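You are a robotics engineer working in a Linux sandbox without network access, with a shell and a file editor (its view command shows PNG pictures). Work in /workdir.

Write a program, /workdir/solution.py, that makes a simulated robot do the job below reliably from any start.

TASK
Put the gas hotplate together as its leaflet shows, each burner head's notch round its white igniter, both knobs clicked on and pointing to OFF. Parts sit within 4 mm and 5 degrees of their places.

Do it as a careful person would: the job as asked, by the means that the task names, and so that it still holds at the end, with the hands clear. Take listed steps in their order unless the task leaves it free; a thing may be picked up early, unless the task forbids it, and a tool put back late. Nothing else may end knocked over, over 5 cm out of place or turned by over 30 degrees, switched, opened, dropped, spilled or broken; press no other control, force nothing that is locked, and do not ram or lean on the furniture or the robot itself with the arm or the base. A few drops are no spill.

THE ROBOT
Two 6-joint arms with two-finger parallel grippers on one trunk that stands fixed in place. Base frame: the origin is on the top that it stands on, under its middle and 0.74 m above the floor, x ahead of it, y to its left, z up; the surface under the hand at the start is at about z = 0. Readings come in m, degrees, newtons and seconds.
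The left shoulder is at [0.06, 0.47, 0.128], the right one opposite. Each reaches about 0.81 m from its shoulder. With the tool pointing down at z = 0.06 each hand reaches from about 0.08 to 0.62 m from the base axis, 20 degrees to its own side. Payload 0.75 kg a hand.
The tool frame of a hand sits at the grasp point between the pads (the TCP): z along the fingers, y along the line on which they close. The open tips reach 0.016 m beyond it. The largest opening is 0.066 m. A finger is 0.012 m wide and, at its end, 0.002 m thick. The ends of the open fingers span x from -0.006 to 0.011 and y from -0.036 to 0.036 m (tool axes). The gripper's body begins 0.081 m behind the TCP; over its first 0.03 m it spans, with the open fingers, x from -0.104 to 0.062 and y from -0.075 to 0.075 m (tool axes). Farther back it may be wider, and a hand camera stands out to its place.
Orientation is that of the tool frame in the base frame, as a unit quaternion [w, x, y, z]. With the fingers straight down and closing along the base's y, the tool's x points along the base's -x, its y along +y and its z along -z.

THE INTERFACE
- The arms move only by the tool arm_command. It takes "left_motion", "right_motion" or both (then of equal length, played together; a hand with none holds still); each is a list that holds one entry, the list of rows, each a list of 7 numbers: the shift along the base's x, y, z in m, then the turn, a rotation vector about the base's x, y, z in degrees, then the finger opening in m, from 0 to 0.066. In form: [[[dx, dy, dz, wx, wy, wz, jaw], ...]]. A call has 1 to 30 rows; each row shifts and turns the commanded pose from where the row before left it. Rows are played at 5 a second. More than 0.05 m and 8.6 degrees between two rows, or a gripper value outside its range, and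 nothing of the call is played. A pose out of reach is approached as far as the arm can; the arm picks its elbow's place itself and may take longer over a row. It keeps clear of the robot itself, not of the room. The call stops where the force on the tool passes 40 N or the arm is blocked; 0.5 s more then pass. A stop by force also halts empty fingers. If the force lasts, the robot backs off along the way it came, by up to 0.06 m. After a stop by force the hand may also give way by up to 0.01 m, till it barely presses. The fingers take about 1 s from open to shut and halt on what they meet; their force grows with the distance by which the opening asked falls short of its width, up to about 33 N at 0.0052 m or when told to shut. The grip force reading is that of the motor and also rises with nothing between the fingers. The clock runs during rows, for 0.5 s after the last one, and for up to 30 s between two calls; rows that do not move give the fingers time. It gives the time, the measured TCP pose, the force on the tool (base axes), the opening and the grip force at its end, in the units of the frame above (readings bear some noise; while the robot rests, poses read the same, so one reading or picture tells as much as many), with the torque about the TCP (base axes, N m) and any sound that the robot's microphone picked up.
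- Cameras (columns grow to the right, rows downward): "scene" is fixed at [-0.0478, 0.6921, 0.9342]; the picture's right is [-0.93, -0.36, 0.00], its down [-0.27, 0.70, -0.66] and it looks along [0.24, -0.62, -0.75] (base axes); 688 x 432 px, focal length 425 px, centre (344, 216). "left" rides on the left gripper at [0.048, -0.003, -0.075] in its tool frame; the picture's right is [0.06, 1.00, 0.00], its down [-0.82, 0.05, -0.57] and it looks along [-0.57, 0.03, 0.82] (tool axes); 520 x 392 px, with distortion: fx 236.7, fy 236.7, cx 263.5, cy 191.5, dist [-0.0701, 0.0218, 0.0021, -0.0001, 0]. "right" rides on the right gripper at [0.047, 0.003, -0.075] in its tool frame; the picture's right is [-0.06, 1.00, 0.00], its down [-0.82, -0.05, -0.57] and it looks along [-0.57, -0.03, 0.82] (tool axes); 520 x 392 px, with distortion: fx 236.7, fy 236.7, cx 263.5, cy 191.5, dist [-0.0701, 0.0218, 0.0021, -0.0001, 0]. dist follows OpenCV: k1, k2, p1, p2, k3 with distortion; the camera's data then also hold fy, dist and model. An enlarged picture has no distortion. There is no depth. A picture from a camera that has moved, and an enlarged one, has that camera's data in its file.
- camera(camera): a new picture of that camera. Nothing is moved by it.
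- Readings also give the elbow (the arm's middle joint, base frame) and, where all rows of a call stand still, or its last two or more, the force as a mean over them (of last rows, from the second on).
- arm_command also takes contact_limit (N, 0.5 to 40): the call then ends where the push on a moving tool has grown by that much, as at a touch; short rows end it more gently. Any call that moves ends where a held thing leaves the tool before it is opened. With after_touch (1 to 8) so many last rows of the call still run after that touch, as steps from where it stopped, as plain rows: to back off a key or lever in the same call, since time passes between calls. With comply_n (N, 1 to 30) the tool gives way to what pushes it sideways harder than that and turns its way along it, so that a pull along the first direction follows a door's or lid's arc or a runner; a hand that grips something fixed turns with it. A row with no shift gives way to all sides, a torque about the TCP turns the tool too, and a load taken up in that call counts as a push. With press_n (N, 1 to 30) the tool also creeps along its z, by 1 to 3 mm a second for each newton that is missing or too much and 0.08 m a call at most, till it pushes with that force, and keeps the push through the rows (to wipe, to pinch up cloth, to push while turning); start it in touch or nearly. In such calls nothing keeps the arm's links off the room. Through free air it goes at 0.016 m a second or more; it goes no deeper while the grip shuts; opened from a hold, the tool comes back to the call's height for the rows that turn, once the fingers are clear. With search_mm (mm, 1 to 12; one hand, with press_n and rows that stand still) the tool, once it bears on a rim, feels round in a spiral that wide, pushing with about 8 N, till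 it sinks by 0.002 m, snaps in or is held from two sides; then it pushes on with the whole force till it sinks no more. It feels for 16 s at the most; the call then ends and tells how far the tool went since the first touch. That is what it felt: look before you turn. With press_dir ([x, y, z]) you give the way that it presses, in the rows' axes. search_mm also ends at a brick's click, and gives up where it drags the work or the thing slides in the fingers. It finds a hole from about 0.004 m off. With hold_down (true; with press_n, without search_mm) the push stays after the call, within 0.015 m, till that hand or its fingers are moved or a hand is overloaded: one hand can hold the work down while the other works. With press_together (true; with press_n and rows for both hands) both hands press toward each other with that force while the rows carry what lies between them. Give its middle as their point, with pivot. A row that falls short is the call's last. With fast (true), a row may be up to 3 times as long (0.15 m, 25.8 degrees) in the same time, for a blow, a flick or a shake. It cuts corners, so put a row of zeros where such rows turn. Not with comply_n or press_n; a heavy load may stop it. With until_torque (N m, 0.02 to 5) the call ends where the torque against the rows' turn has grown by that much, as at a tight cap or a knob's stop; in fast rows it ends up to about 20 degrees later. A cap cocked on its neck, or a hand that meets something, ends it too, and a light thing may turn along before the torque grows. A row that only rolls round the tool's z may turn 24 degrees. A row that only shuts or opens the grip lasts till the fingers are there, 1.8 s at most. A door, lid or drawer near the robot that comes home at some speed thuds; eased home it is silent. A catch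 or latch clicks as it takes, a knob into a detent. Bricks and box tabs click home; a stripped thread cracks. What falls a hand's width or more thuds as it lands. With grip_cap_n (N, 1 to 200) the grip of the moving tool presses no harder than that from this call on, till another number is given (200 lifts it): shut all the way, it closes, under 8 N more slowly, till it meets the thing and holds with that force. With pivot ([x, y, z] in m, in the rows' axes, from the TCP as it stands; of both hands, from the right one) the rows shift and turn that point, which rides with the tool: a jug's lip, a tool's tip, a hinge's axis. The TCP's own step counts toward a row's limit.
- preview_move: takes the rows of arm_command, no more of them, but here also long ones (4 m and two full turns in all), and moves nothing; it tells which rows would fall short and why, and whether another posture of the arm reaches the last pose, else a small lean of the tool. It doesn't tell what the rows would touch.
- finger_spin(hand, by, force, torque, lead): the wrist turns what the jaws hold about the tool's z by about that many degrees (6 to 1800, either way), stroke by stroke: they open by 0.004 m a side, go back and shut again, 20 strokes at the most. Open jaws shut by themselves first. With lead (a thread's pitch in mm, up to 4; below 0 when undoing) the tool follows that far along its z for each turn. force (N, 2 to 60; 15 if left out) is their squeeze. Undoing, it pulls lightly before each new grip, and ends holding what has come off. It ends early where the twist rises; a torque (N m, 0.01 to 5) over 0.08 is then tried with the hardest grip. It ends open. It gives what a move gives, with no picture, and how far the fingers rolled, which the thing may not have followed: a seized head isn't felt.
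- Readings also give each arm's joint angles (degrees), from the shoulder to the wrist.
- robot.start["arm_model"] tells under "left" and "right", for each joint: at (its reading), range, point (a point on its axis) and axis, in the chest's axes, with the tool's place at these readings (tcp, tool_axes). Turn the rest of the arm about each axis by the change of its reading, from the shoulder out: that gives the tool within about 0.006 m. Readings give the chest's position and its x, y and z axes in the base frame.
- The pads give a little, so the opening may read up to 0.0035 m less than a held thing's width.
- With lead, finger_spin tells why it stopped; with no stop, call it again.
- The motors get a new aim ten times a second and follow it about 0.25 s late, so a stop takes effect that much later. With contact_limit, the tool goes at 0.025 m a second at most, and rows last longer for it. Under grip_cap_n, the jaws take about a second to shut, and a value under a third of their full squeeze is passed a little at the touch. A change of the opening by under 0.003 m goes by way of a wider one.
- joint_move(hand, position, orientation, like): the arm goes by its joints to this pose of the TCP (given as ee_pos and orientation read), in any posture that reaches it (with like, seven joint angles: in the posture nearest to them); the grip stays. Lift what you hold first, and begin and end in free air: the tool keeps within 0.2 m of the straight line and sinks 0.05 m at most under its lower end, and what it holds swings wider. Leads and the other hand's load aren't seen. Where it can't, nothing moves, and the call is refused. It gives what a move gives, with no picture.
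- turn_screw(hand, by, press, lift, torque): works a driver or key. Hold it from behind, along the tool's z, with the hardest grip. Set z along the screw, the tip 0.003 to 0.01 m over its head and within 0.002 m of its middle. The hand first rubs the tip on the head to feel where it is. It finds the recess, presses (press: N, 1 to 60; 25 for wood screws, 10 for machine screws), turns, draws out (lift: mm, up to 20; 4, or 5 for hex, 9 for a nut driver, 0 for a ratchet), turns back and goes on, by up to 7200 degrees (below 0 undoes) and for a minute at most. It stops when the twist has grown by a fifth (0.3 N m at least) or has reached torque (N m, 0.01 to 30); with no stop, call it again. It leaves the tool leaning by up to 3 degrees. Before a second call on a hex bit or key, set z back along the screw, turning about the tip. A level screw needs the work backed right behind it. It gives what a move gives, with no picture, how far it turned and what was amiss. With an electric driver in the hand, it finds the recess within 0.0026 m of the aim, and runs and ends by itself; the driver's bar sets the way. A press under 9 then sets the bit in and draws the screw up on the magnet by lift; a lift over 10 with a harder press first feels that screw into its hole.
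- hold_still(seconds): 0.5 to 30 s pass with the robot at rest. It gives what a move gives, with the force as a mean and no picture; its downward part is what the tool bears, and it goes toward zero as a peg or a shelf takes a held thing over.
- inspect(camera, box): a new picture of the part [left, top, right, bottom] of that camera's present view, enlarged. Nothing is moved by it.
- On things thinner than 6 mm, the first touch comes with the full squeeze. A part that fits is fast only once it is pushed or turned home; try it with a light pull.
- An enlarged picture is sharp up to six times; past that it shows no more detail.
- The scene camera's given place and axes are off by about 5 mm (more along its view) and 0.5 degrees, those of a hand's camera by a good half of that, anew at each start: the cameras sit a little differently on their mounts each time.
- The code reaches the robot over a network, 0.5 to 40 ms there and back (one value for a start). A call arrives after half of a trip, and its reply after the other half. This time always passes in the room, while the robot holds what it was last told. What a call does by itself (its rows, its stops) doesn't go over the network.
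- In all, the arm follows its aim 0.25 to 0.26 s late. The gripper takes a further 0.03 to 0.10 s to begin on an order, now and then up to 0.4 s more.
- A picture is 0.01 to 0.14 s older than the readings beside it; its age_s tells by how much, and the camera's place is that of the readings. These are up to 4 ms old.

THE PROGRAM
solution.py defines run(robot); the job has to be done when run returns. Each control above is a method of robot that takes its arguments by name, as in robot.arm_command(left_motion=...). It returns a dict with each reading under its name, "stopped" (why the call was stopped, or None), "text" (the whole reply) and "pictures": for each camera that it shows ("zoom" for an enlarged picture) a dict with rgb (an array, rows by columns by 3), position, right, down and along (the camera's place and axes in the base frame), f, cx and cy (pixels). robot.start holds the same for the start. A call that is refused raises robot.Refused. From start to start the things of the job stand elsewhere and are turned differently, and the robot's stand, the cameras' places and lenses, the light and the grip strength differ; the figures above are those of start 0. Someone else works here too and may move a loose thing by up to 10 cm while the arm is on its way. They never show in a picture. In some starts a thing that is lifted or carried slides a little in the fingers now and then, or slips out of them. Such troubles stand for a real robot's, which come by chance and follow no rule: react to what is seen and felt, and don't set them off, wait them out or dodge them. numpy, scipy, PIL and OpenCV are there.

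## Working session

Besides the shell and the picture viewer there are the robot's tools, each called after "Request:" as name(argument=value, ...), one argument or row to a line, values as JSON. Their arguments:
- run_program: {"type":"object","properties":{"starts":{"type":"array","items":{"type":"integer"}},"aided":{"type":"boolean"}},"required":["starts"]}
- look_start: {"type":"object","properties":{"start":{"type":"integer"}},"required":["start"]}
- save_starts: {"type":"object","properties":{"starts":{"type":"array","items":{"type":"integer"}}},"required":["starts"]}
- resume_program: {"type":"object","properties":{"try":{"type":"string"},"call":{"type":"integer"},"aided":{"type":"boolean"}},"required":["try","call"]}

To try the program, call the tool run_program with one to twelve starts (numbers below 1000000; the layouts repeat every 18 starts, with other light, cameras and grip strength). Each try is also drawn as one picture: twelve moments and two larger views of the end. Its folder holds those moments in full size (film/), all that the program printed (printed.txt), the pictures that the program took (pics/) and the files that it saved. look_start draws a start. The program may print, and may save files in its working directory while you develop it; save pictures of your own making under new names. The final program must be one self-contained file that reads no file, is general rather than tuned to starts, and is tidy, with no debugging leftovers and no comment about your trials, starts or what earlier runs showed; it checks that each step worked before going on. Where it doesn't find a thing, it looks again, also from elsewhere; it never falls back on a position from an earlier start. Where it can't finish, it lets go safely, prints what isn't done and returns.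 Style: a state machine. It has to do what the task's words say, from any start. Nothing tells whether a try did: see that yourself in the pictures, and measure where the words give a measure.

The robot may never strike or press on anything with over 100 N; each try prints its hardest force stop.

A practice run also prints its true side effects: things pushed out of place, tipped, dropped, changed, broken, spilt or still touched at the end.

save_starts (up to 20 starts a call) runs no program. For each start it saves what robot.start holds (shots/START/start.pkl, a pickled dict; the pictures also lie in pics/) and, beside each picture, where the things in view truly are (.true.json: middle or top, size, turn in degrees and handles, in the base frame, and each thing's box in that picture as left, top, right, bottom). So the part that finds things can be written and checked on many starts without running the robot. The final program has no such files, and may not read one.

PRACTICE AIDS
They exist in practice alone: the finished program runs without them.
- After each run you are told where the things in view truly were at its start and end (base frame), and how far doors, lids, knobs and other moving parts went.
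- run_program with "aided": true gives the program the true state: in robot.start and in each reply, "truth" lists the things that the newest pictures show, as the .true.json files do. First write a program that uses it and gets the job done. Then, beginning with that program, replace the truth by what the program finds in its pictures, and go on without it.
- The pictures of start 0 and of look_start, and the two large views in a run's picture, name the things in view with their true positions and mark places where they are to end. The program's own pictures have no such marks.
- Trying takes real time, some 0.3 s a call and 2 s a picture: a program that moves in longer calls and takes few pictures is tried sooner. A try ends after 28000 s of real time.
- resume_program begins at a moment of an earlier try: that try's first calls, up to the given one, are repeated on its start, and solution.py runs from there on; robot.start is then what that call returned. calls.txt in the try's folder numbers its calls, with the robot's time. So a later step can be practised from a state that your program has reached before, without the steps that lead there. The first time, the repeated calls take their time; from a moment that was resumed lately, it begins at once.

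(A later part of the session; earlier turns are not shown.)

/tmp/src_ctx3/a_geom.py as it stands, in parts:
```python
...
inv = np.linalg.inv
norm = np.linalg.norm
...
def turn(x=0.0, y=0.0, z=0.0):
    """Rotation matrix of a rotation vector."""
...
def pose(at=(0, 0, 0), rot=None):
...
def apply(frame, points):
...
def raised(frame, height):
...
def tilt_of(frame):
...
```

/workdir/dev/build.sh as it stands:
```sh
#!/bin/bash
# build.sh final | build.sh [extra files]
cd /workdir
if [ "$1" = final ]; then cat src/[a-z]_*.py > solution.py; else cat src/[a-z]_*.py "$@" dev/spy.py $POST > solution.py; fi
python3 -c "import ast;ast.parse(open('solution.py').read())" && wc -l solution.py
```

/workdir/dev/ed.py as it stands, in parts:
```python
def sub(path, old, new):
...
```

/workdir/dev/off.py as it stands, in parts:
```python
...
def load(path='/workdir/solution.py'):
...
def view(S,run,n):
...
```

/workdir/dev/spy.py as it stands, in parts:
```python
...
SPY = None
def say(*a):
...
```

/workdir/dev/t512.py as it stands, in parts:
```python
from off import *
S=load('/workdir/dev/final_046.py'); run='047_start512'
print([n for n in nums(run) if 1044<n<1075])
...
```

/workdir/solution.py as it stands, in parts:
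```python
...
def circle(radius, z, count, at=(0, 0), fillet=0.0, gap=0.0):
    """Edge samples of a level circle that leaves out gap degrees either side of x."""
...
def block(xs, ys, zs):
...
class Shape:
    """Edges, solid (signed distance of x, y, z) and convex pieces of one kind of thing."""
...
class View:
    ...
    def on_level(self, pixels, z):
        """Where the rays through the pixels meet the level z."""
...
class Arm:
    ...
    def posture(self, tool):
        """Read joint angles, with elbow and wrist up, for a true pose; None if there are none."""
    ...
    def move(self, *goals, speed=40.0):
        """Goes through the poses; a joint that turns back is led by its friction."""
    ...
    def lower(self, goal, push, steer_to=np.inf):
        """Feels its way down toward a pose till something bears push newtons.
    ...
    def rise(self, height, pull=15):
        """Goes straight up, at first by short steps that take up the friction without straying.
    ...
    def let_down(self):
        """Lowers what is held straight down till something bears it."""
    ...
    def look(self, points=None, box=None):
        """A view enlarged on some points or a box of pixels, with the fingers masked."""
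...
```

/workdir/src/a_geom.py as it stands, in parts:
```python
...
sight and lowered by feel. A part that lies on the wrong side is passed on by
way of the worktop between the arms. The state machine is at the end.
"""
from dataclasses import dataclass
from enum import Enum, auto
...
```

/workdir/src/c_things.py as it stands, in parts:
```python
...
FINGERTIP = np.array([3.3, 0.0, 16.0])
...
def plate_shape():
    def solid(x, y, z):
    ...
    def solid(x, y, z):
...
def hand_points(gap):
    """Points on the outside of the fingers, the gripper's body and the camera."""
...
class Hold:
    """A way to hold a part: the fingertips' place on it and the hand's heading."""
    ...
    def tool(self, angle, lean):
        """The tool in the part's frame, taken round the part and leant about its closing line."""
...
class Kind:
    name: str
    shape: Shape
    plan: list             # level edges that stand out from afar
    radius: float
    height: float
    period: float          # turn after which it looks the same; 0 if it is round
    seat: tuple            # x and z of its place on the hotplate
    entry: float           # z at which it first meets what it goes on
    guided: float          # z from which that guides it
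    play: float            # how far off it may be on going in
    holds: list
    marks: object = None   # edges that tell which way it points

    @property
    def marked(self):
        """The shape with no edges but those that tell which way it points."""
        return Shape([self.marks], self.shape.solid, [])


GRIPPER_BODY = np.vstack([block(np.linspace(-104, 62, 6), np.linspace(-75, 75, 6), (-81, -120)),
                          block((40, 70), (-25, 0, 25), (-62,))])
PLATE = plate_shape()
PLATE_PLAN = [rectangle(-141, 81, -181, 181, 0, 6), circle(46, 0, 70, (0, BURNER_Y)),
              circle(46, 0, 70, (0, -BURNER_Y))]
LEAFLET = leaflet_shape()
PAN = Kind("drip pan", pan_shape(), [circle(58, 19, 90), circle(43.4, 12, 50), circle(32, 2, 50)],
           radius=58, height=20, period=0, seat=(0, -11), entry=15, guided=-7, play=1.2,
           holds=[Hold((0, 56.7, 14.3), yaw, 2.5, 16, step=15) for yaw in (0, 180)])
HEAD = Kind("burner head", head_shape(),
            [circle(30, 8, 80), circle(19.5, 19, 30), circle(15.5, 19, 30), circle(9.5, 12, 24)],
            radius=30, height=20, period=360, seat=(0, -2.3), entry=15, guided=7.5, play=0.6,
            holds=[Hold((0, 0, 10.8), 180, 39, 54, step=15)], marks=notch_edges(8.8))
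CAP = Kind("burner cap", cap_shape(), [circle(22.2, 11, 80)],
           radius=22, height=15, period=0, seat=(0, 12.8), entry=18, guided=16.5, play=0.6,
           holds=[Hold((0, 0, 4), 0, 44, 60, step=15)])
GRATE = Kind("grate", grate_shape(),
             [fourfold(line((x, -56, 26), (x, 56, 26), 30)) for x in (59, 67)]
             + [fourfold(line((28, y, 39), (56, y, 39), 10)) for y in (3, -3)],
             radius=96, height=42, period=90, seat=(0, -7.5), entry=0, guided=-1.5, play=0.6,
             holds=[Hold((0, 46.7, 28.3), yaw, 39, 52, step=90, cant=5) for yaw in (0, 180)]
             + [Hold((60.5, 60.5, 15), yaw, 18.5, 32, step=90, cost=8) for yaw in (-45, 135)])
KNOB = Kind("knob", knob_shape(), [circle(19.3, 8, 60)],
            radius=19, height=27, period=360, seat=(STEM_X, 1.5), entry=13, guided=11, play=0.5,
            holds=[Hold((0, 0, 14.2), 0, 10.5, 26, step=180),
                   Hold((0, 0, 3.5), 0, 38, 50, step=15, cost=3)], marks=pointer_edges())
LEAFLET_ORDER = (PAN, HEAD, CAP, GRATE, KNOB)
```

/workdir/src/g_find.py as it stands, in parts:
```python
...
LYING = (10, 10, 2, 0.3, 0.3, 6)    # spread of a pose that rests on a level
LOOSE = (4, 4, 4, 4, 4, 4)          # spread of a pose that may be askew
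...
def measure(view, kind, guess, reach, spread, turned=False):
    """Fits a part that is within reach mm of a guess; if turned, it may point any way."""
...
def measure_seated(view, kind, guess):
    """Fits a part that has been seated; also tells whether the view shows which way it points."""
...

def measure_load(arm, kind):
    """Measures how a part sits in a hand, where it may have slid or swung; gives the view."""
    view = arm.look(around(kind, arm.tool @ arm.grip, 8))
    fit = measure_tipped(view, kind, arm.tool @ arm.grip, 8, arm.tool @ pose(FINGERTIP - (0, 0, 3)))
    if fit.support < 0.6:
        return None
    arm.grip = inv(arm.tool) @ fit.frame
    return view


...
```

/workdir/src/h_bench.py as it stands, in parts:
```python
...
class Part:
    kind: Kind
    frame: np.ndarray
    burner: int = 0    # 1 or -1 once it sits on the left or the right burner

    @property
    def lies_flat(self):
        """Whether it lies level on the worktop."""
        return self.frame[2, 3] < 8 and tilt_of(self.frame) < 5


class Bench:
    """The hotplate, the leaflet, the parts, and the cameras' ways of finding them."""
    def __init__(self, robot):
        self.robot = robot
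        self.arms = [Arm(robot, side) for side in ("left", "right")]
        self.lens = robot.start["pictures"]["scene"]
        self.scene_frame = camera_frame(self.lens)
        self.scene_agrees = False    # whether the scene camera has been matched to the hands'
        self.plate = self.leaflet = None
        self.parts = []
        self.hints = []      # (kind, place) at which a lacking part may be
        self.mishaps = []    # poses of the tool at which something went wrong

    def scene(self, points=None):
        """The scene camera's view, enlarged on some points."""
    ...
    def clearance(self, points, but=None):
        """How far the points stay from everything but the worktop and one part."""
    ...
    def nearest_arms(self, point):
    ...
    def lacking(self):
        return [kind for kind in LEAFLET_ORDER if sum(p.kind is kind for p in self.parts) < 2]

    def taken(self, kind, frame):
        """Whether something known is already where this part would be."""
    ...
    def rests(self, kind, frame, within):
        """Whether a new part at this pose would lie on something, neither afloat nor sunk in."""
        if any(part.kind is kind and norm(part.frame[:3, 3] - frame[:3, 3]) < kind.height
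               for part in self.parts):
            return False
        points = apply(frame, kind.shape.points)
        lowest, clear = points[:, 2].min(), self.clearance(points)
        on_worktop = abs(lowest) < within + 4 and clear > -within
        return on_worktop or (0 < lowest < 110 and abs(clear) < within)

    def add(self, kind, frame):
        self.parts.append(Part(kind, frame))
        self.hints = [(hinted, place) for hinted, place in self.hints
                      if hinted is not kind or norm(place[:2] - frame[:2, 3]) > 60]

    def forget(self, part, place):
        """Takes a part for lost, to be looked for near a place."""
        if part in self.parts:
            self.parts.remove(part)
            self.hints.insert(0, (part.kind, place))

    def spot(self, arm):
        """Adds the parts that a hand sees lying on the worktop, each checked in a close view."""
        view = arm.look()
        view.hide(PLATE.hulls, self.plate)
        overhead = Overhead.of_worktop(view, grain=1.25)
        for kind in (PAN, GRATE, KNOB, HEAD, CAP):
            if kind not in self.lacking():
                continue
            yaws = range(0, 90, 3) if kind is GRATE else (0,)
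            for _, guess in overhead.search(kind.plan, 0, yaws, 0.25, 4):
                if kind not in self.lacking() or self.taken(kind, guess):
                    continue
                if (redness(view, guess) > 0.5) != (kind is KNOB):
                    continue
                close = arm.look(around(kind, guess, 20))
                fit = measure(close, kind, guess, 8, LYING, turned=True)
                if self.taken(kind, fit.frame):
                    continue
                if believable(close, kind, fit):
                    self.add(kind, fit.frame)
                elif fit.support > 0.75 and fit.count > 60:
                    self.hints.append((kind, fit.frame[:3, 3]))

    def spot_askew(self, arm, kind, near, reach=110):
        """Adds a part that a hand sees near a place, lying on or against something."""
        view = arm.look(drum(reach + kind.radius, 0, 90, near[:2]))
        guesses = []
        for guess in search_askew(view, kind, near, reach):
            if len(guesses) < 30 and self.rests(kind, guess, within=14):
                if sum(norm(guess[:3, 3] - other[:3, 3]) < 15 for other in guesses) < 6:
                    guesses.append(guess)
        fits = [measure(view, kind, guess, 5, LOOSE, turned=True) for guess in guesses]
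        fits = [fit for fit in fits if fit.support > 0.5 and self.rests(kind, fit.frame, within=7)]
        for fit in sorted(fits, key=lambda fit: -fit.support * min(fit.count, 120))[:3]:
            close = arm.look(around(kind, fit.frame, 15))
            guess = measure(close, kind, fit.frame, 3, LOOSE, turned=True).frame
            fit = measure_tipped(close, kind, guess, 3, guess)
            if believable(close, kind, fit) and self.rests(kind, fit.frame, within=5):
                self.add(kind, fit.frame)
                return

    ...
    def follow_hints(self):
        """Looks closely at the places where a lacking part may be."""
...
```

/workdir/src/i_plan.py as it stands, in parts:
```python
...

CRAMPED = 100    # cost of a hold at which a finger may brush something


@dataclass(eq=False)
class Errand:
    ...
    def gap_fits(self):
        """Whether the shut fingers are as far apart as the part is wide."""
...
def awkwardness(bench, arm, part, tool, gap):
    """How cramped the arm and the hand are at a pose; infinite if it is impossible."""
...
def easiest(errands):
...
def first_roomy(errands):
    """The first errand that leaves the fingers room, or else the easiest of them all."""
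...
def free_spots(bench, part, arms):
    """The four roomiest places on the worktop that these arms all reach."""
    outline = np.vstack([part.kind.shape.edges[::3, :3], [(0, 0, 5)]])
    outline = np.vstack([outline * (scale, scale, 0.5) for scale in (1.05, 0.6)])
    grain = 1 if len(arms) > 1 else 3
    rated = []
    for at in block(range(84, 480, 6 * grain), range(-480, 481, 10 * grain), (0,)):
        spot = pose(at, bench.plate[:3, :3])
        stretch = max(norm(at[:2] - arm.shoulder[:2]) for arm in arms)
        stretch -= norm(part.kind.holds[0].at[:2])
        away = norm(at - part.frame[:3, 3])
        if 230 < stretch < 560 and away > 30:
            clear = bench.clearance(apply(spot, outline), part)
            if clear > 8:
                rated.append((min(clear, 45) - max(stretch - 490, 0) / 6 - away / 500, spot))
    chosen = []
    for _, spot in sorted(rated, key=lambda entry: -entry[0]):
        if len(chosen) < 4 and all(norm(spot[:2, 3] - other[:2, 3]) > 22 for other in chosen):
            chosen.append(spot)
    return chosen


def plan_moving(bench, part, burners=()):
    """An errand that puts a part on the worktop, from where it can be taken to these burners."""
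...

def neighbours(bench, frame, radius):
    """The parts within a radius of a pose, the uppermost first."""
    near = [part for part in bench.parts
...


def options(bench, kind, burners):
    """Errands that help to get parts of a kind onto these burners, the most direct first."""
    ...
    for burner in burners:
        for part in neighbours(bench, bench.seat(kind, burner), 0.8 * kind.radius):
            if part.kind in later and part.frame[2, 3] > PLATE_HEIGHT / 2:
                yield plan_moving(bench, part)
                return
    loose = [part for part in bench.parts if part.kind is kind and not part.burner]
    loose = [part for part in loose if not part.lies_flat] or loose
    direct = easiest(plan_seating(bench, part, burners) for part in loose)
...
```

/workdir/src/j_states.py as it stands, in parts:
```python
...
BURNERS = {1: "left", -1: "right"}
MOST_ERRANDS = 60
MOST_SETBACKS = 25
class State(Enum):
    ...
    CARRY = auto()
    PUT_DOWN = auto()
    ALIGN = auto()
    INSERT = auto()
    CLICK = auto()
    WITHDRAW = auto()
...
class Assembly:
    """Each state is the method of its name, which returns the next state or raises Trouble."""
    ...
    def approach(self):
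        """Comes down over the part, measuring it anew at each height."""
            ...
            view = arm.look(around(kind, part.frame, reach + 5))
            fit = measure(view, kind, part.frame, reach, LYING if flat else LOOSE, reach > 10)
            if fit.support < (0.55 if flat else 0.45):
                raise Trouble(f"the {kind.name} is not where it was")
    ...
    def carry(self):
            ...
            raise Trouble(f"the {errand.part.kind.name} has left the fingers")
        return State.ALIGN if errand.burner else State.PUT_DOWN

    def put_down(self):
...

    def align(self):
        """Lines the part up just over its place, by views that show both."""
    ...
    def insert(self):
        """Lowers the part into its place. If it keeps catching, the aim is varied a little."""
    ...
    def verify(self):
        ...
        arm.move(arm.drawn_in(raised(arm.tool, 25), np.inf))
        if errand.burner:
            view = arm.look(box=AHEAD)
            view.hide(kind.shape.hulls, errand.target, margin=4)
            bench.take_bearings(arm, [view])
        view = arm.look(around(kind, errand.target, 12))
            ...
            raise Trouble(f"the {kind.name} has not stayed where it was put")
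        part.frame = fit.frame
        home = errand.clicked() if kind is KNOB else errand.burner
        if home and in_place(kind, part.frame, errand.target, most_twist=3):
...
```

View /workdir/pics/m1.png

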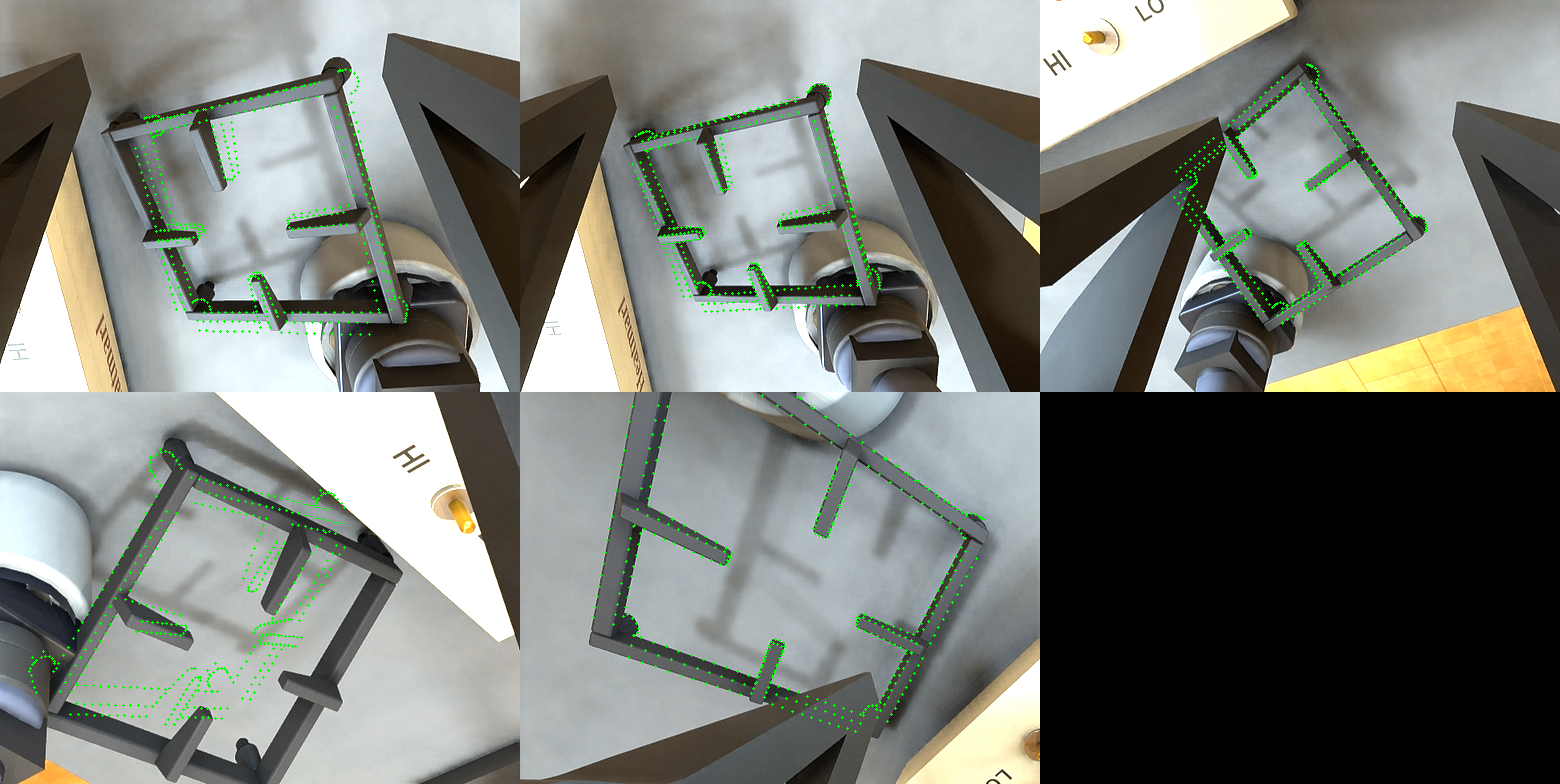

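View /workdir/pics/m2.png

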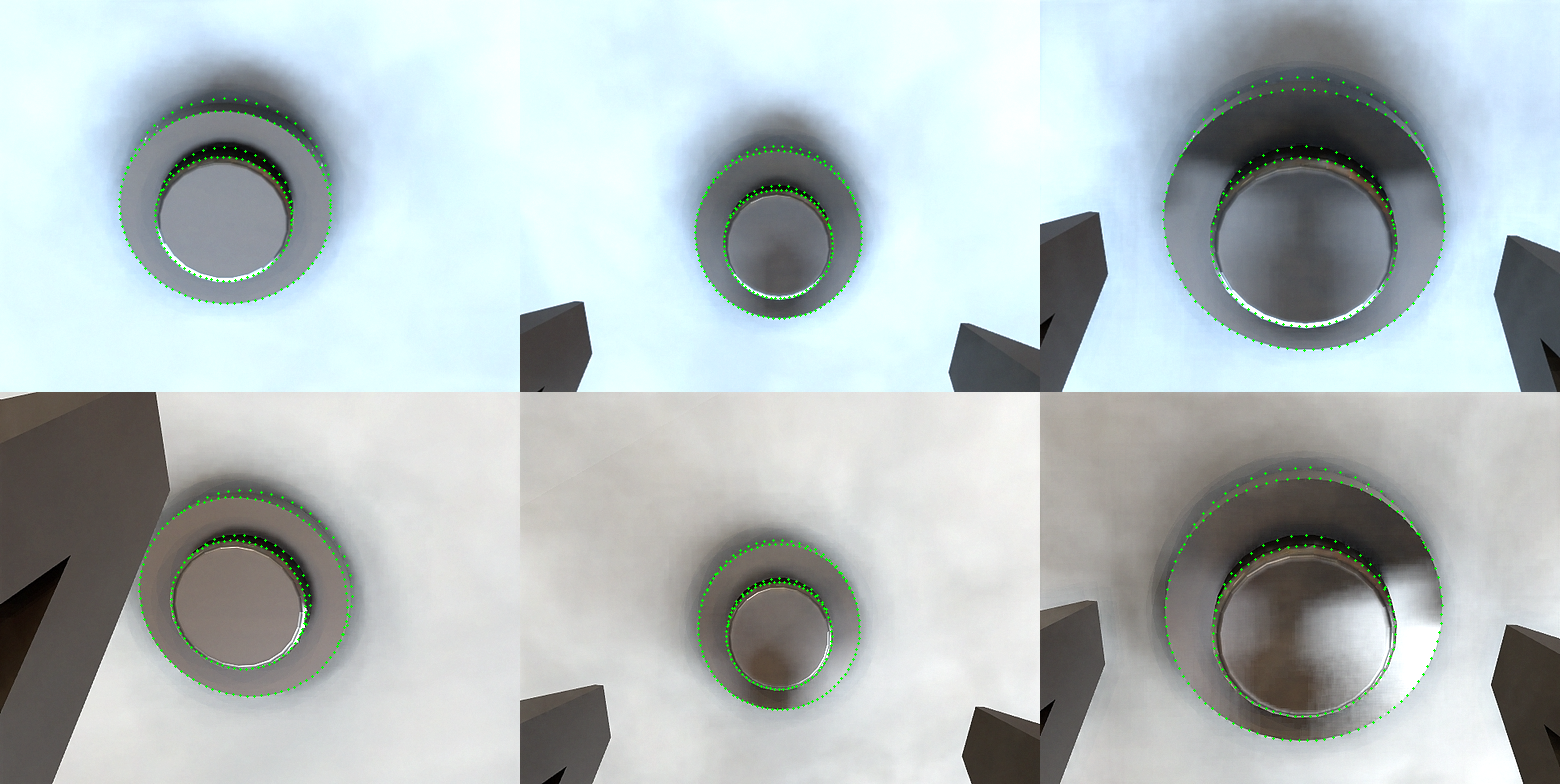

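```bash
cd /workdir/dev; cp -r ../src src_046; cat ed.py | head -20; cat > /tmp/e1.py <<'E'
import sys; sys.path.insert(0,'/workdir/dev')
from ed import *
sub('src/a_geom.py','from dataclasses import dataclass','from dataclasses import dataclass, replace')
sub('src/a_geom.py','''way of the worktop between the arms. The state machine is at the end.''','''way of the worktop between the arms; a cap or head that has fallen upside down
is turned back over. The state machine is at the end.''')
sub('src/c_things.py','''    marks: object = None   # edges that tell which way it points
''','''    marks: object = None   # edges that tell which way it points
    reverse: object = None    # the kind that it becomes by being turned over

    @property
    def upright(self):
        return self if self in LEAFLET_ORDER else self.reverse

    def give_reverse(self, edges, hold):
        """Describes the part lying upside down by the edges that then show and a hold on its rim."""
        shape = Shape(edges, lambda x, y, z: self.shape.solid(x, y, self.height - z),
                      [hull * (1, 1, -1) + (0, 0, self.height) for hull in self.shape.hulls])
        self.reverse = replace(self, shape=shape, plan=edges[:2], period=0, holds=[hold],
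                               marks=None, reverse=self)
''')
sub('src/c_things.py','''LEAFLET_ORDER = (PAN, HEAD, CAP, GRATE, KNOB)
''','''LEAFLET_ORDER = (PAN, HEAD, CAP, GRATE, KNOB)
HEAD.give_reverse([circle(30, 20, 80), circle(9.55, 19, 50), circle(30, 11.2, 40)],
                  Hold((0, 0, 10), 0, 60, 66, step=15))
CAP.give_reverse([circle(22, 10, 90), circle(13.1, 15, 60), circle(14, 14, 40), circle(14, 10, 40)],
                 Hold((0, 0, 3), 0, 44, 60, step=15))
''')
sub('src/g_find.py','''def measure_load(arm, kind):''','''def measure_reversed(view, kind, fit, spread):
    """The fit of a part lying the other way up, if that explains the view better; else None."""
    other = measure(view, kind.reverse, fit.frame, 12, spread, turned=True)
    better = (other.support - 0.45) * other.count > (fit.support - 0.45) * fit.count
    return other if better and other.support > 0.65 else None


def measure_load(arm, kind):''')
sub('src/h_bench.py','''    burner: int = 0    # 1 or -1 once it sits on the left or the right burner
''','''    burner: int = 0    # 1 or -1 once it sits on the left or the right burner
    seatings: int = 0
''')
sub('src/h_bench.py','''        self.mishaps = []    # poses''','''        self.lost = set()    # kinds of which a part has been lost, and may have turned over
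        self.mishaps = []    # poses''')
sub('src/h_bench.py','''        return [kind for kind in LEAFLET_ORDER if sum(p.kind is kind for p in self.parts) < 2]
''','''        return [kind for kind in LEAFLET_ORDER
                if sum(part.kind.upright is kind for part in self.parts) < 2]
''')
sub('src/h_bench.py','''        if any(part.kind is kind and norm(part.frame[:3, 3] - frame[:3, 3]) < kind.height
''','''        if any(part.kind.upright is kind and norm(part.frame[:3, 3] - frame[:3, 3]) < kind.height
''')
sub('src/h_bench.py','''                      if hinted is not kind or norm(place[:2] - frame[:2, 3]) > 60]''','''                      if hinted is not kind.upright or norm(place[:2] - frame[:2, 3]) > 60]''')
sub('src/h_bench.py','''            self.hints.insert(0, (part.kind, place))
''','''            self.hints.insert(0, (part.kind.upright, place))
            self.lost.add(part.kind.upright)
''')
sub('src/h_bench.py','''        for kind in (PAN, GRATE, KNOB, HEAD, CAP):
            if kind not in self.lacking():
                continue''','''        overturned = [kind.reverse for kind in (HEAD, CAP) if kind in self.lost]
        for kind in (PAN, GRATE, KNOB, HEAD, CAP, *overturned):
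            if kind.upright not in self.lacking():
                continue''')
sub('src/h_bench.py','''                if kind not in self.lacking() or self.taken(kind, guess):''','''                if kind.upright not in self.lacking() or self.taken(kind, guess):''')
sub('src/h_bench.py','''        fits = [fit for fit in fits if fit.support > 0.5 and self.rests(kind, fit.frame, within=7)]
''','''        slack = max(kind.radius / 8, 5)
        fits = [fit for fit in fits if fit.support > 0.5 and self.rests(kind, fit.frame, slack + 2)]
''')
sub('src/h_bench.py','''self.rests(kind, fit.frame, within=5)''','''self.rests(kind, fit.frame, slack)''')
sub('src/i_plan.py','''CRAMPED = 100    # cost of a hold at which a finger may brush something
''','''CRAMPED = 100    # cost of a hold at which a finger may brush something
SWING = 94       # degrees through which a hand can swing a part close over the worktop
''')
sub('src/i_plan.py','''def neighbours(bench, frame, radius):''','''def plan_turning(bench, part):
    """An errand that takes an overturned part at a slant and stands it on its rim, or None."""
    arm, kind, hold = bench.nearest_arms(part.frame[:3, 3])[0], part.kind, part.kind.holds[0]
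    slanted = pose((-3, 0, 0)) @ hold.tool(0, lean=40)
    ways = [pose(rot=turn(z=angle)) for angle in range(0, 360, hold.step)]

    def cost(frame):
        return awkwardness(bench, arm, part, frame @ slanted, arm.OPEN)

    def on_rim(angle):
        return pose((0, 0, kind.radius), turn(y=-angle)) @ pose((0, 0, -kind.height / 2))

    way = min(ways, key=lambda way: cost(part.frame @ way))
    places = [spot @ facing for spot in free_spots(bench, part, [arm]) for facing in ways]
    return easiest(
        Errand(part, arm, hold, way @ slanted, place @ on_rim(SWING) @ inv(way), 0,
               cost(part.frame @ way) + max(cost(place @ on_rim(SWING * k / 4)) for k in range(5)))
        for place in places)


def neighbours(bench, frame, radius):'''.replace('@ facing for','@ turned for').replace('for facing in','for turned in'))
sub('src/i_plan.py','''            if part.kind in later and''','''            if part.kind.upright in later and''')
sub('src/i_plan.py','''    loose = [part for part in bench.parts if part.kind is kind and not part.burner]
''','''    for part in bench.parts:
        if part.kind is kind.reverse:
            yield plan_turning(bench, part) if part.lies_flat else None
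            yield plan_moving(bench, part)
    loose = [part for part in bench.parts if part.kind is kind and not part.burner]
''')
sub('src/j_states.py','''    PUT_DOWN = auto()
''','''    PUT_DOWN = auto()
    STAND = auto()
    TURN_OVER = auto()
''')
sub('src/j_states.py','MOST_ERRANDS = 60','MOST_ERRANDS = 40')
sub('src/j_states.py','''            fit = measure(view, kind, part.frame, reach, LYING if flat else LOOSE, reach > 10)
''','''            spread = LYING if flat else LOOSE
            fit = measure(view, kind, part.frame, reach, spread, reach > 10)
            if kind.reverse and kind.upright in bench.lost:
                other = measure_reversed(view, kind, fit, spread)
                if other:
                    part.kind, part.frame = kind.reverse, other.frame
                    return State.CHOOSE
''')
sub('src/j_states.py','''        return State.ALIGN if errand.burner else State.PUT_DOWN
''','''        if errand.burner:
            return State.ALIGN
        return State.STAND if tilt_of(errand.target) > 45 else State.PUT_DOWN
''')
sub('src/j_states.py','''    def align(self):''','''    def stand(self):
        """Lowers an overturned part till it stands on its rim."""
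        arm, goal = self.errand.arm, self.errand.goal()
        arm.approach(raised(goal, 8), within=1.5)
        arm.lower(raised(goal, -7), push=3, steer_to=10)
        return State.TURN_OVER

    def turn_over(self):
        """Swings the open hand back round the standing part, then lays that down face up."""
        errand = self.errand
        arm, part = errand.arm, errand.part
        part.frame, arm.grip = arm.tool @ arm.grip, None
        hub = pose(FINGERTIP - (0, 0, 3))
        swing = [arm.tool @ hub @ pose(rot=turn(y=angle)) @ inv(hub)
                 for angle in np.linspace(14, SWING, 6)]
        arm.set_jaw(arm.OPEN)
        arm.rise(5)
        arm.move(*[raised(tool, 5) for tool in swing])
        arm.approach(swing[-1], within=1)
        arm.set_jaw(0)
        if errand.gap_fits():
            arm.grip = inv(arm.tool) @ part.frame
            arm.rise(5)
            arm.move(*[raised(tool, 5) for tool in swing[-2::-1]])
            arm.let_down()
        arm.grip = None
        arm.set_jaw(arm.OPEN)
        arm.rise(35)
        self.bench.forget(part, part.frame[:3, 3])
        return State.SURVEY

    def align(self):''')
E
python3 /tmp/e1.py; cat x_short.py | head -30
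cat > x_flip.py <<'E'

# ---- development only: turn a cap and a head upside down first, then let the program right them
_choose0 = Assembly.choose
TODO = [CAP, HEAD]
def _tilts():
    return [(t['name'], np.round(np.array(t['centre']) * 1000), t['tilt']) for t in SPY.truth or [] if 'burner' in t['name']]
def _choose(self):
    b = self.bench
    say('FLIP state', [(p.kind.name, 'up' if p.kind in LEAFLET_ORDER else 'DOWN', p.frame[:3, 3].round()) for p in b.parts if p.kind.reverse], 'truth', _tilts())
    if b.lacking() or self.errands > 9: return State.FINISH
    self.errands += 1
    for p in b.parts:
        if p.kind not in LEAFLET_ORDER:
            self.errand = first_roomy(options(b, p.kind.upright, [1, -1])); say('FLIP back', p.kind.name)
            return State.APPROACH
    if LOOKED[0] is False:
        LOOKED[0] = True
        self.errand = plan_moving(b, b.parts[-1]); n = self.approach(); say('FLIP looked', n)
        return State.CHOOSE
    if not TODO: return State.FINISH
    kind = TODO.pop(0)
    fake = replace(kind, holds=[Hold((0, 0, 5), 0, 44, 60, 15) if kind is CAP else Hold((0, 0, 2.5), 0, 60, 66, 15)], reverse=kind)
    es = []
    for p in b.parts:
        if p.kind is kind:
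            p.kind = fake; es.append(plan_turning(b, p)); p.kind = kind
    say('FLIP inject', kind.name, [e and round(e.cost, 1) for e in es])
    self.errand = easiest(es); self.errand.part.kind = fake
    return State.APPROACH
LOOKED = [True]
_to = Assembly.turn_over
def _turn_over(self):
    LOOKED[0] = False
    arm = self.errand.arm; sj = arm.set_jaw
    def set_jaw(o):
        sj(o); self.bench.scene(apply(arm.tool, block(*[(-90, 90)] * 3))); arm.look()
        c = apply(arm.tool, FINGERTIP); say('FLIP jaw', o, round(arm.gap, 1), 'tip', c.round(), [t for t in _tilts() if norm(t[1] - c) < 90])
    arm.set_jaw = set_jaw
    try: return _to(self)
    finally: del arm.set_jaw
Assembly.turn_over = _turn_over
Assembly.choose = _choose
_sv = Assembly.survey
def _survey(self):
    if not self.errands: return _sv(self)
    self.bench.follow_hints(); return State.CHOOSE
Assembly.survey = _survey
E
./build.sh final; awk 'length>100' ../solution.py
cat > tdisc.py <<'E'
from off import *
import pickle
S=load()
def both(v,name):
    f=max((S.measure(v,S.CAP,S.pose(v.on_level(v.size/2,z)[0]-(0,0,7)),10,(10,10,8,2,2,6)) for z in (-3,7,17)),key=lambda f:f.support)
    o=S.measure(v,S.CAP.reverse,f.frame,12,S.LYING,turned=True)
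    print(name,round(f.support,2),f.count,'|',round(o.support,2),o.count,bool(S.measure_reversed(v,S.CAP,f,S.LYING)))
for run,n in (('047_start520',707),('047_start520',710),('047_start520',721),('047_start523',736),('047_start523',739),('047_start523',749),('047_start523',625),('047_start523',635),('047_start523',698)):
    both(view(S,run,n),n)
class R: pass
r=R(); r.start=pickle.load(open('/workdir/shots/0/start.pkl','rb'))
b=S.Bench(r); b.plate=S.pose((370,-15,64)); b.leaflet=S.pose((530,0,0))
import time
for kind in (S.CAP,S.HEAD):
  for at in ((378,487),(384,390),(250,280),(150,60),(560,300),(220,-420),(400,-240),(100,-250)):
    p=S.Part(kind.reverse,S.pose((*at,0))); b.parts=[p]; t=time.time(); e=S.plan_turning(b,p)
    print(kind.name,at,e and (round(e.cost,1),e.target[:3,3].round(),round(S.tilt_of(e.target)),e.arm.posture(p.frame@e.tool).round(),e.arm.posture(e.target@e.tool).round(),S.apply(e.target@e.tool,S.hand_points(66))[:,2].min().round()),round(time.time()-t,1))
E
python3 tdisc.py
```

```text
def sub(path, old, new):
    path='/workdir/'+path; s=open(path).read(); assert s.count(old)==1,(path,s.count(old),old); open(path,'w').write(s.replace(old,new))
def span(path, first, until, new):
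    """replace from `first` up to (not including) `until` (None: the end)"""
    path='/workdir/'+path; s=open(path).read(); assert s.count(first)==1,(path,s.count(first),first); i=s.index(first); j=len(s) if until is None else s.index(until,i+1); open(path,'w').write(s[:i]+new+s[j:])

MOST_SETBACKS = 7
2218 solution.py
        """Describes the part lying upside down by the edges that then show and a hold on its rim."""
707 0.75 155 | 0.83 199 True
710 0.83 144 | 0.96 198 True
721 0.84 145 | 0.84 194 True
736 0.82 154 | 0.86 199 True
739 0.8 142 | 0.9 198 True
749 0.83 143 | 0.84 194 True
625 0.93 147 | 0.43 198 False
635 0.94 144 | 0.47 193 False
698 0.94 143 | 0.46 196 False
burner cap (378, 487) (np.float64(1.6), array([415., 480.,  23.]), 94, array([-2., 33., 93., -1., 94., -2.]), array([ -3.,   1., 157.,  -5., -32.,   2.]), np.float64(11.0)) 2.4
burner cap (384, 390) (np.float64(1.6), array([433., 388.,  23.]), 94, array([14., 36., 88., -1., 96., -1.]), array([ 10.,   4., 152.,  -8., -30.,   4.]), np.float64(11.0)) 2.4
burner cap (250, 280) (np.float64(1.8), array([289., 302.,  23.]), 94, array([ 30.,  22., 113.,  19.,  81.,  21.]), array([ 75.,   6., 148., -73.,  58., 149.]), np.float64(11.0)) 2.1
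burner cap (150, 60) (np.float64(3.4), array([120.,  83.,  23.]), 94, array([ 91.,  14., 129., -76.,  29., -67.]), array([  74.,    6.,  149.,  154.,   30., -167.]), np.float64(11.0)) 2.0
burner cap (560, 300) (np.float64(1.9), array([466., 366.,  23.]), 94, array([ 4., 41., 79., 45., 66., 72.]), array([ 39.,  29., 106., -58.,  71., 133.]), np.float64(11.0)) 2.2
burner cap (220, -420) (np.float64(1.8), array([ 304., -426.,   23.]), 94, array([ 16.,  13., 130.,   1.,  77.,   1.]), array([ 52.,  10., 142., -54.,  68., 152.]), np.float64(11.0)) 2.5
burner cap (400, -240) (np.float64(1.9), array([ 415., -300.,   23.]), 94, array([ 14.,  23., 111.,  49.,  58.,  57.]), array([  44.,    9.,  143., -114.,   38.,  148.]), np.float64(11.0)) 2.0
burner cap (100, -250) (np.float64(1.9), array([  98., -204.,   23.]), 94, array([ 84.,  20., 118.,  -4.,  82.,  -4.]), array([  41.,    0.,  158.,   85.,   53., -153.]), np.float64(11.0)) 2.2
burner head (378, 487) (np.float64(1.6), array([418., 480.,  31.]), 94, array([-2., 33., 93., -1., 95., -2.]), array([ -3.,  -2., 157.,  -5., -30.,   3.]), np.float64(19.0)) 2.0
burner head (384, 390) (np.float64(1.6), array([400., 357.,  31.]), 94, array([14., 35., 88., -1., 97., -1.]), array([ 22.,  -2., 157.,  11., -30.,  -6.]), np.float64(19.0)) 1.9
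burner head (250, 280) (np.float64(1.8), array([292., 270.,  31.]), 94, array([ 30.,  21., 113.,  19.,  82.,  21.]), array([ 77.,   2., 151., -83.,  52., 147.]), np.float64(19.0)) 2.3
burner head (150, 60) (np.float64(2.4), array([138.,  80.,  31.]), 94, array([ 91.,  12., 128., -73.,  29., -70.]), array([  69.,    4.,  148.,  144.,   30., -161.]), np.float64(19.0)) 1.9
burner head (560, 300) (np.float64(1.9), array([469., 367.,  31.]), 94, array([ 4., 40., 79., 45., 66., 73.]), array([ 40.,  22., 117., -68.,  61., 132.]), np.float64(19.0)) 1.7
burner head (220, -420) (np.float64(1.8), array([ 307., -427.,   31.]), 94, array([ 16.,  12., 130.,   1.,  79.,   1.]), array([ 56.,   3., 151., -63.,  63., 150.]), np.float64(19.0)) 2.0
burner head (400, -240) (np.float64(1.9), array([ 382., -300.,   31.]), 94, array([ 14.,  23., 111.,  49.,  59.,  58.]), array([  51.,    4.,  149., -106.,   41.,  147.]), np.float64(19.0)) 1.7
burner head (100, -250) (np.float64(1.8), array([  95., -203.,   31.]), 94, array([ 84.,  19., 117.,  -4.,  84.,  -4.]), array([  39.,    4.,  149.,   67.,   61., -149.]), np.float64(19.0)) 2.0
```

```bash
cd /workdir/dev; cat > /tmp/e2.py <<'E'
import sys; sys.path.insert(0,'/workdir/dev')
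from ed import *
sub('src/c_things.py','by the edges that then show and a hold on its rim.','by the edges that then show and a hold.')
sub('src/i_plan.py','''        return awkwardness(bench, arm, part, frame @ slanted, arm.OPEN)
''','''        """As for any hold, but the wrist hangs low, and must stay bent so as not to flip."""
        tool = frame @ slanted
        cramped = awkwardness(bench, arm, part, tool, arm.OPEN)
        if np.isinf(cramped) or bench.clearance(apply(tool, WRIST), part) < 20:
            return np.inf
        bend = arm.posture(tool)[4]
        return cramped + 100 / bend if bend > 25 else np.inf
''')
sub('src/c_things.py','''PLATE = plate_shape()''','''WRIST = block((-45, 0, 45), (-45, 0, 45), (-160, -200, -240))
PLATE = plate_shape()''')
sub('src/j_states.py','''        part.frame = fit.frame
        home =''','''        part.seatings += bool(errand.burner)
        if part.seatings > 1 and not kind.period:    # glare can make a round part seem tipped
            level = measure_seated(view, kind, errand.target)[0]
            fit = level if level.support > fit.support - 0.1 else fit
        part.frame = fit.frame
        home =''')
E
python3 /tmp/e2.py; ./build.sh final;  python3 tdisc.py | tail -16; cd ..; dev/build.sh dev/x_flip.py dev/x_short.py
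```

```text
2229 solution.py
burner cap (378, 487) (np.float64(4.6), array([408., 457.,  23.]), 94, array([-2., 33., 93., -1., 94., -2.]), array([ 29.,  27., 109., -46.,  81., 142.]), np.float64(11.0)) 2.4
burner cap (384, 390) (np.float64(4.5), array([424., 383.,  23.]), 94, array([14., 36., 88., -1., 96., -1.]), array([ -12.,   30.,  104.,   47.,   82., -139.]), np.float64(11.0)) 2.4
burner cap (250, 280) (np.float64(5.0), array([215., 275.,  23.]), 94, array([ 30.,  22., 113.,  19.,  81.,  21.]), array([ 85.,  18., 127., -39.,  79., 153.]), np.float64(11.0)) 2.4
burner cap (150, 60) None 1.9
burner cap (560, 300) (np.float64(4.9), array([464., 337.,  23.]), 94, array([ 4., 47., 66., 40., 79., 67.]), array([ 40.,  38.,  89., -47.,  86., 134.]), np.float64(11.0)) 2.3
burner cap (220, -420) (np.float64(5.0), array([ 300., -427.,   23.]), 94, array([ 16.,  13., 130.,   1.,  77.,   1.]), array([ 43.,  19., 126., -37.,  81., 154.]), np.float64(11.0)) 2.6
burner cap (400, -240) (np.float64(107.4), array([ 379., -270.,   23.]), 94, array([ 15.,  28., 102.,  42.,  68.,  52.]), array([  55.,    9.,  143., -102.,   42.,  146.]), np.float64(11.0)) 2.1
burner cap (100, -250) (np.float64(5.1), array([ 133., -235.,   23.]), 94, array([ 84.,  20., 118.,  -4.,  82.,  -4.]), array([  29.,    7.,  147.,   59.,   64., -152.]), np.float64(11.0)) 2.4
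burner head (378, 487) (np.float64(4.5), array([408., 460.,  31.]), 94, array([-2., 33., 93., -1., 95., -2.]), array([ 29.,  27., 109., -45.,  82., 142.]), np.float64(19.0)) 2.4
burner head (384, 390) (np.float64(4.5), array([423., 380.,  31.]), 94, array([14., 35., 88., -1., 97., -1.]), array([ -12.,   30.,  103.,   46.,   83., -139.]), np.float64(19.0)) 2.4
burner head (250, 280) (np.float64(4.9), array([217., 277.,  31.]), 94, array([ 30.,  21., 113.,  19.,  82.,  21.]), array([ 85.,  17., 126., -39.,  81., 152.]), np.float64(19.0)) 2.6
burner head (150, 60) None 2.1
burner head (560, 300) (np.float64(4.8), array([465., 340.,  31.]), 94, array([ 4., 47., 65., 40., 80., 67.]), array([ 41.,  37.,  89., -47.,  87., 133.]), np.float64(19.0)) 2.3
burner head (220, -420) (np.float64(4.9), array([ 300., -430.,   31.]), 94, array([ 16.,  12., 130.,   1.,  79.,   1.]), array([ 43.,  18., 125., -37.,  82., 154.]), np.float64(19.0)) 2.6
burner head (400, -240) (np.float64(6.4), array([ 326., -300.,   31.]), 94, array([ 15.,  28., 102.,  42.,  69.,  53.]), array([  21.,   39.,   86.,   17.,  107., -162.]), np.float64(19.0)) 2.2
burner head (100, -250) (np.float64(4.9), array([ 147., -245.,   31.]), 94, array([ 84.,  19., 117.,  -4.,  84.,  -4.]), array([103.,  17., 126., -37.,  82., 154.]), np.float64(19.0)) 2.5
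2393 solution.py
```

```bash
cd /workdir/dev; cat > /tmp/e3.py <<'E'
import sys; sys.path.insert(0,'/workdir/dev')
from ed import *
sub('src/i_plan.py','''    grain = 1 if len(arms) > 1 else 3
''','''    grain = 1 if len(arms) > 1 else 3
    ample = 45 if part.kind is part.kind.upright else 130
''')
sub('src/i_plan.py','min(clear, 45) - max','min(clear, ample) - max')
E
python3 /tmp/e3.py; ./build.sh final;  python3 tdisc.py | tail -16 | cut -c1-90; cd ..; dev/build.sh dev/x_flip.py dev/x_short.py
```

```text
2230 solution.py
burner cap (378, 487) (np.float64(4.6), array([408., 457.,  23.]), 94, array([-2., 33., 93
burner cap (384, 390) (np.float64(4.5), array([424., 383.,  23.]), 94, array([14., 36., 88
burner cap (250, 280) (np.float64(5.0), array([302., 367.,  23.]), 94, array([ 30.,  22., 
burner cap (150, 60) (np.float64(5.4), array([302., 367.,  23.]), 94, array([ 84.,  49.,  
burner cap (560, 300) (np.float64(4.9), array([460., 383.,  23.]), 94, array([ 4., 47., 66
burner cap (220, -420) (np.float64(5.0), array([ 318., -427.,   23.]), 94, array([ 16.,  1
burner cap (400, -240) (np.float64(5.2), array([ 406., -383.,   23.]), 94, array([ 15.,  2
burner cap (100, -250) (np.float64(4.9), array([ 318., -427.,   23.]), 94, array([ 84.,  2
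burner head (378, 487) (np.float64(4.5), array([408., 460.,  31.]), 94, array([-2., 33., 9
burner head (384, 390) (np.float64(4.5), array([423., 380.,  31.]), 94, array([14., 35., 8
burner head (250, 280) (np.float64(4.8), array([303., 370.,  31.]), 94, array([ 30.,  21.,
burner head (150, 60) (np.float64(5.3), array([303., 370.,  31.]), 94, array([ 84.,  49., 
burner head (560, 300) (np.float64(4.8), array([459., 380.,  31.]), 94, array([ 4., 47., 6
burner head (220, -420) (np.float64(4.9), array([ 333., -440.,   31.]), 94, array([ 16.,  
burner head (400, -240) (np.float64(5.1), array([ 405., -380.,   31.]), 94, array([ 15.,  
burner head (100, -250) (np.float64(4.8), array([ 318., -430.,   31.]), 94, array([ 84.,  
2394 solution.py
```

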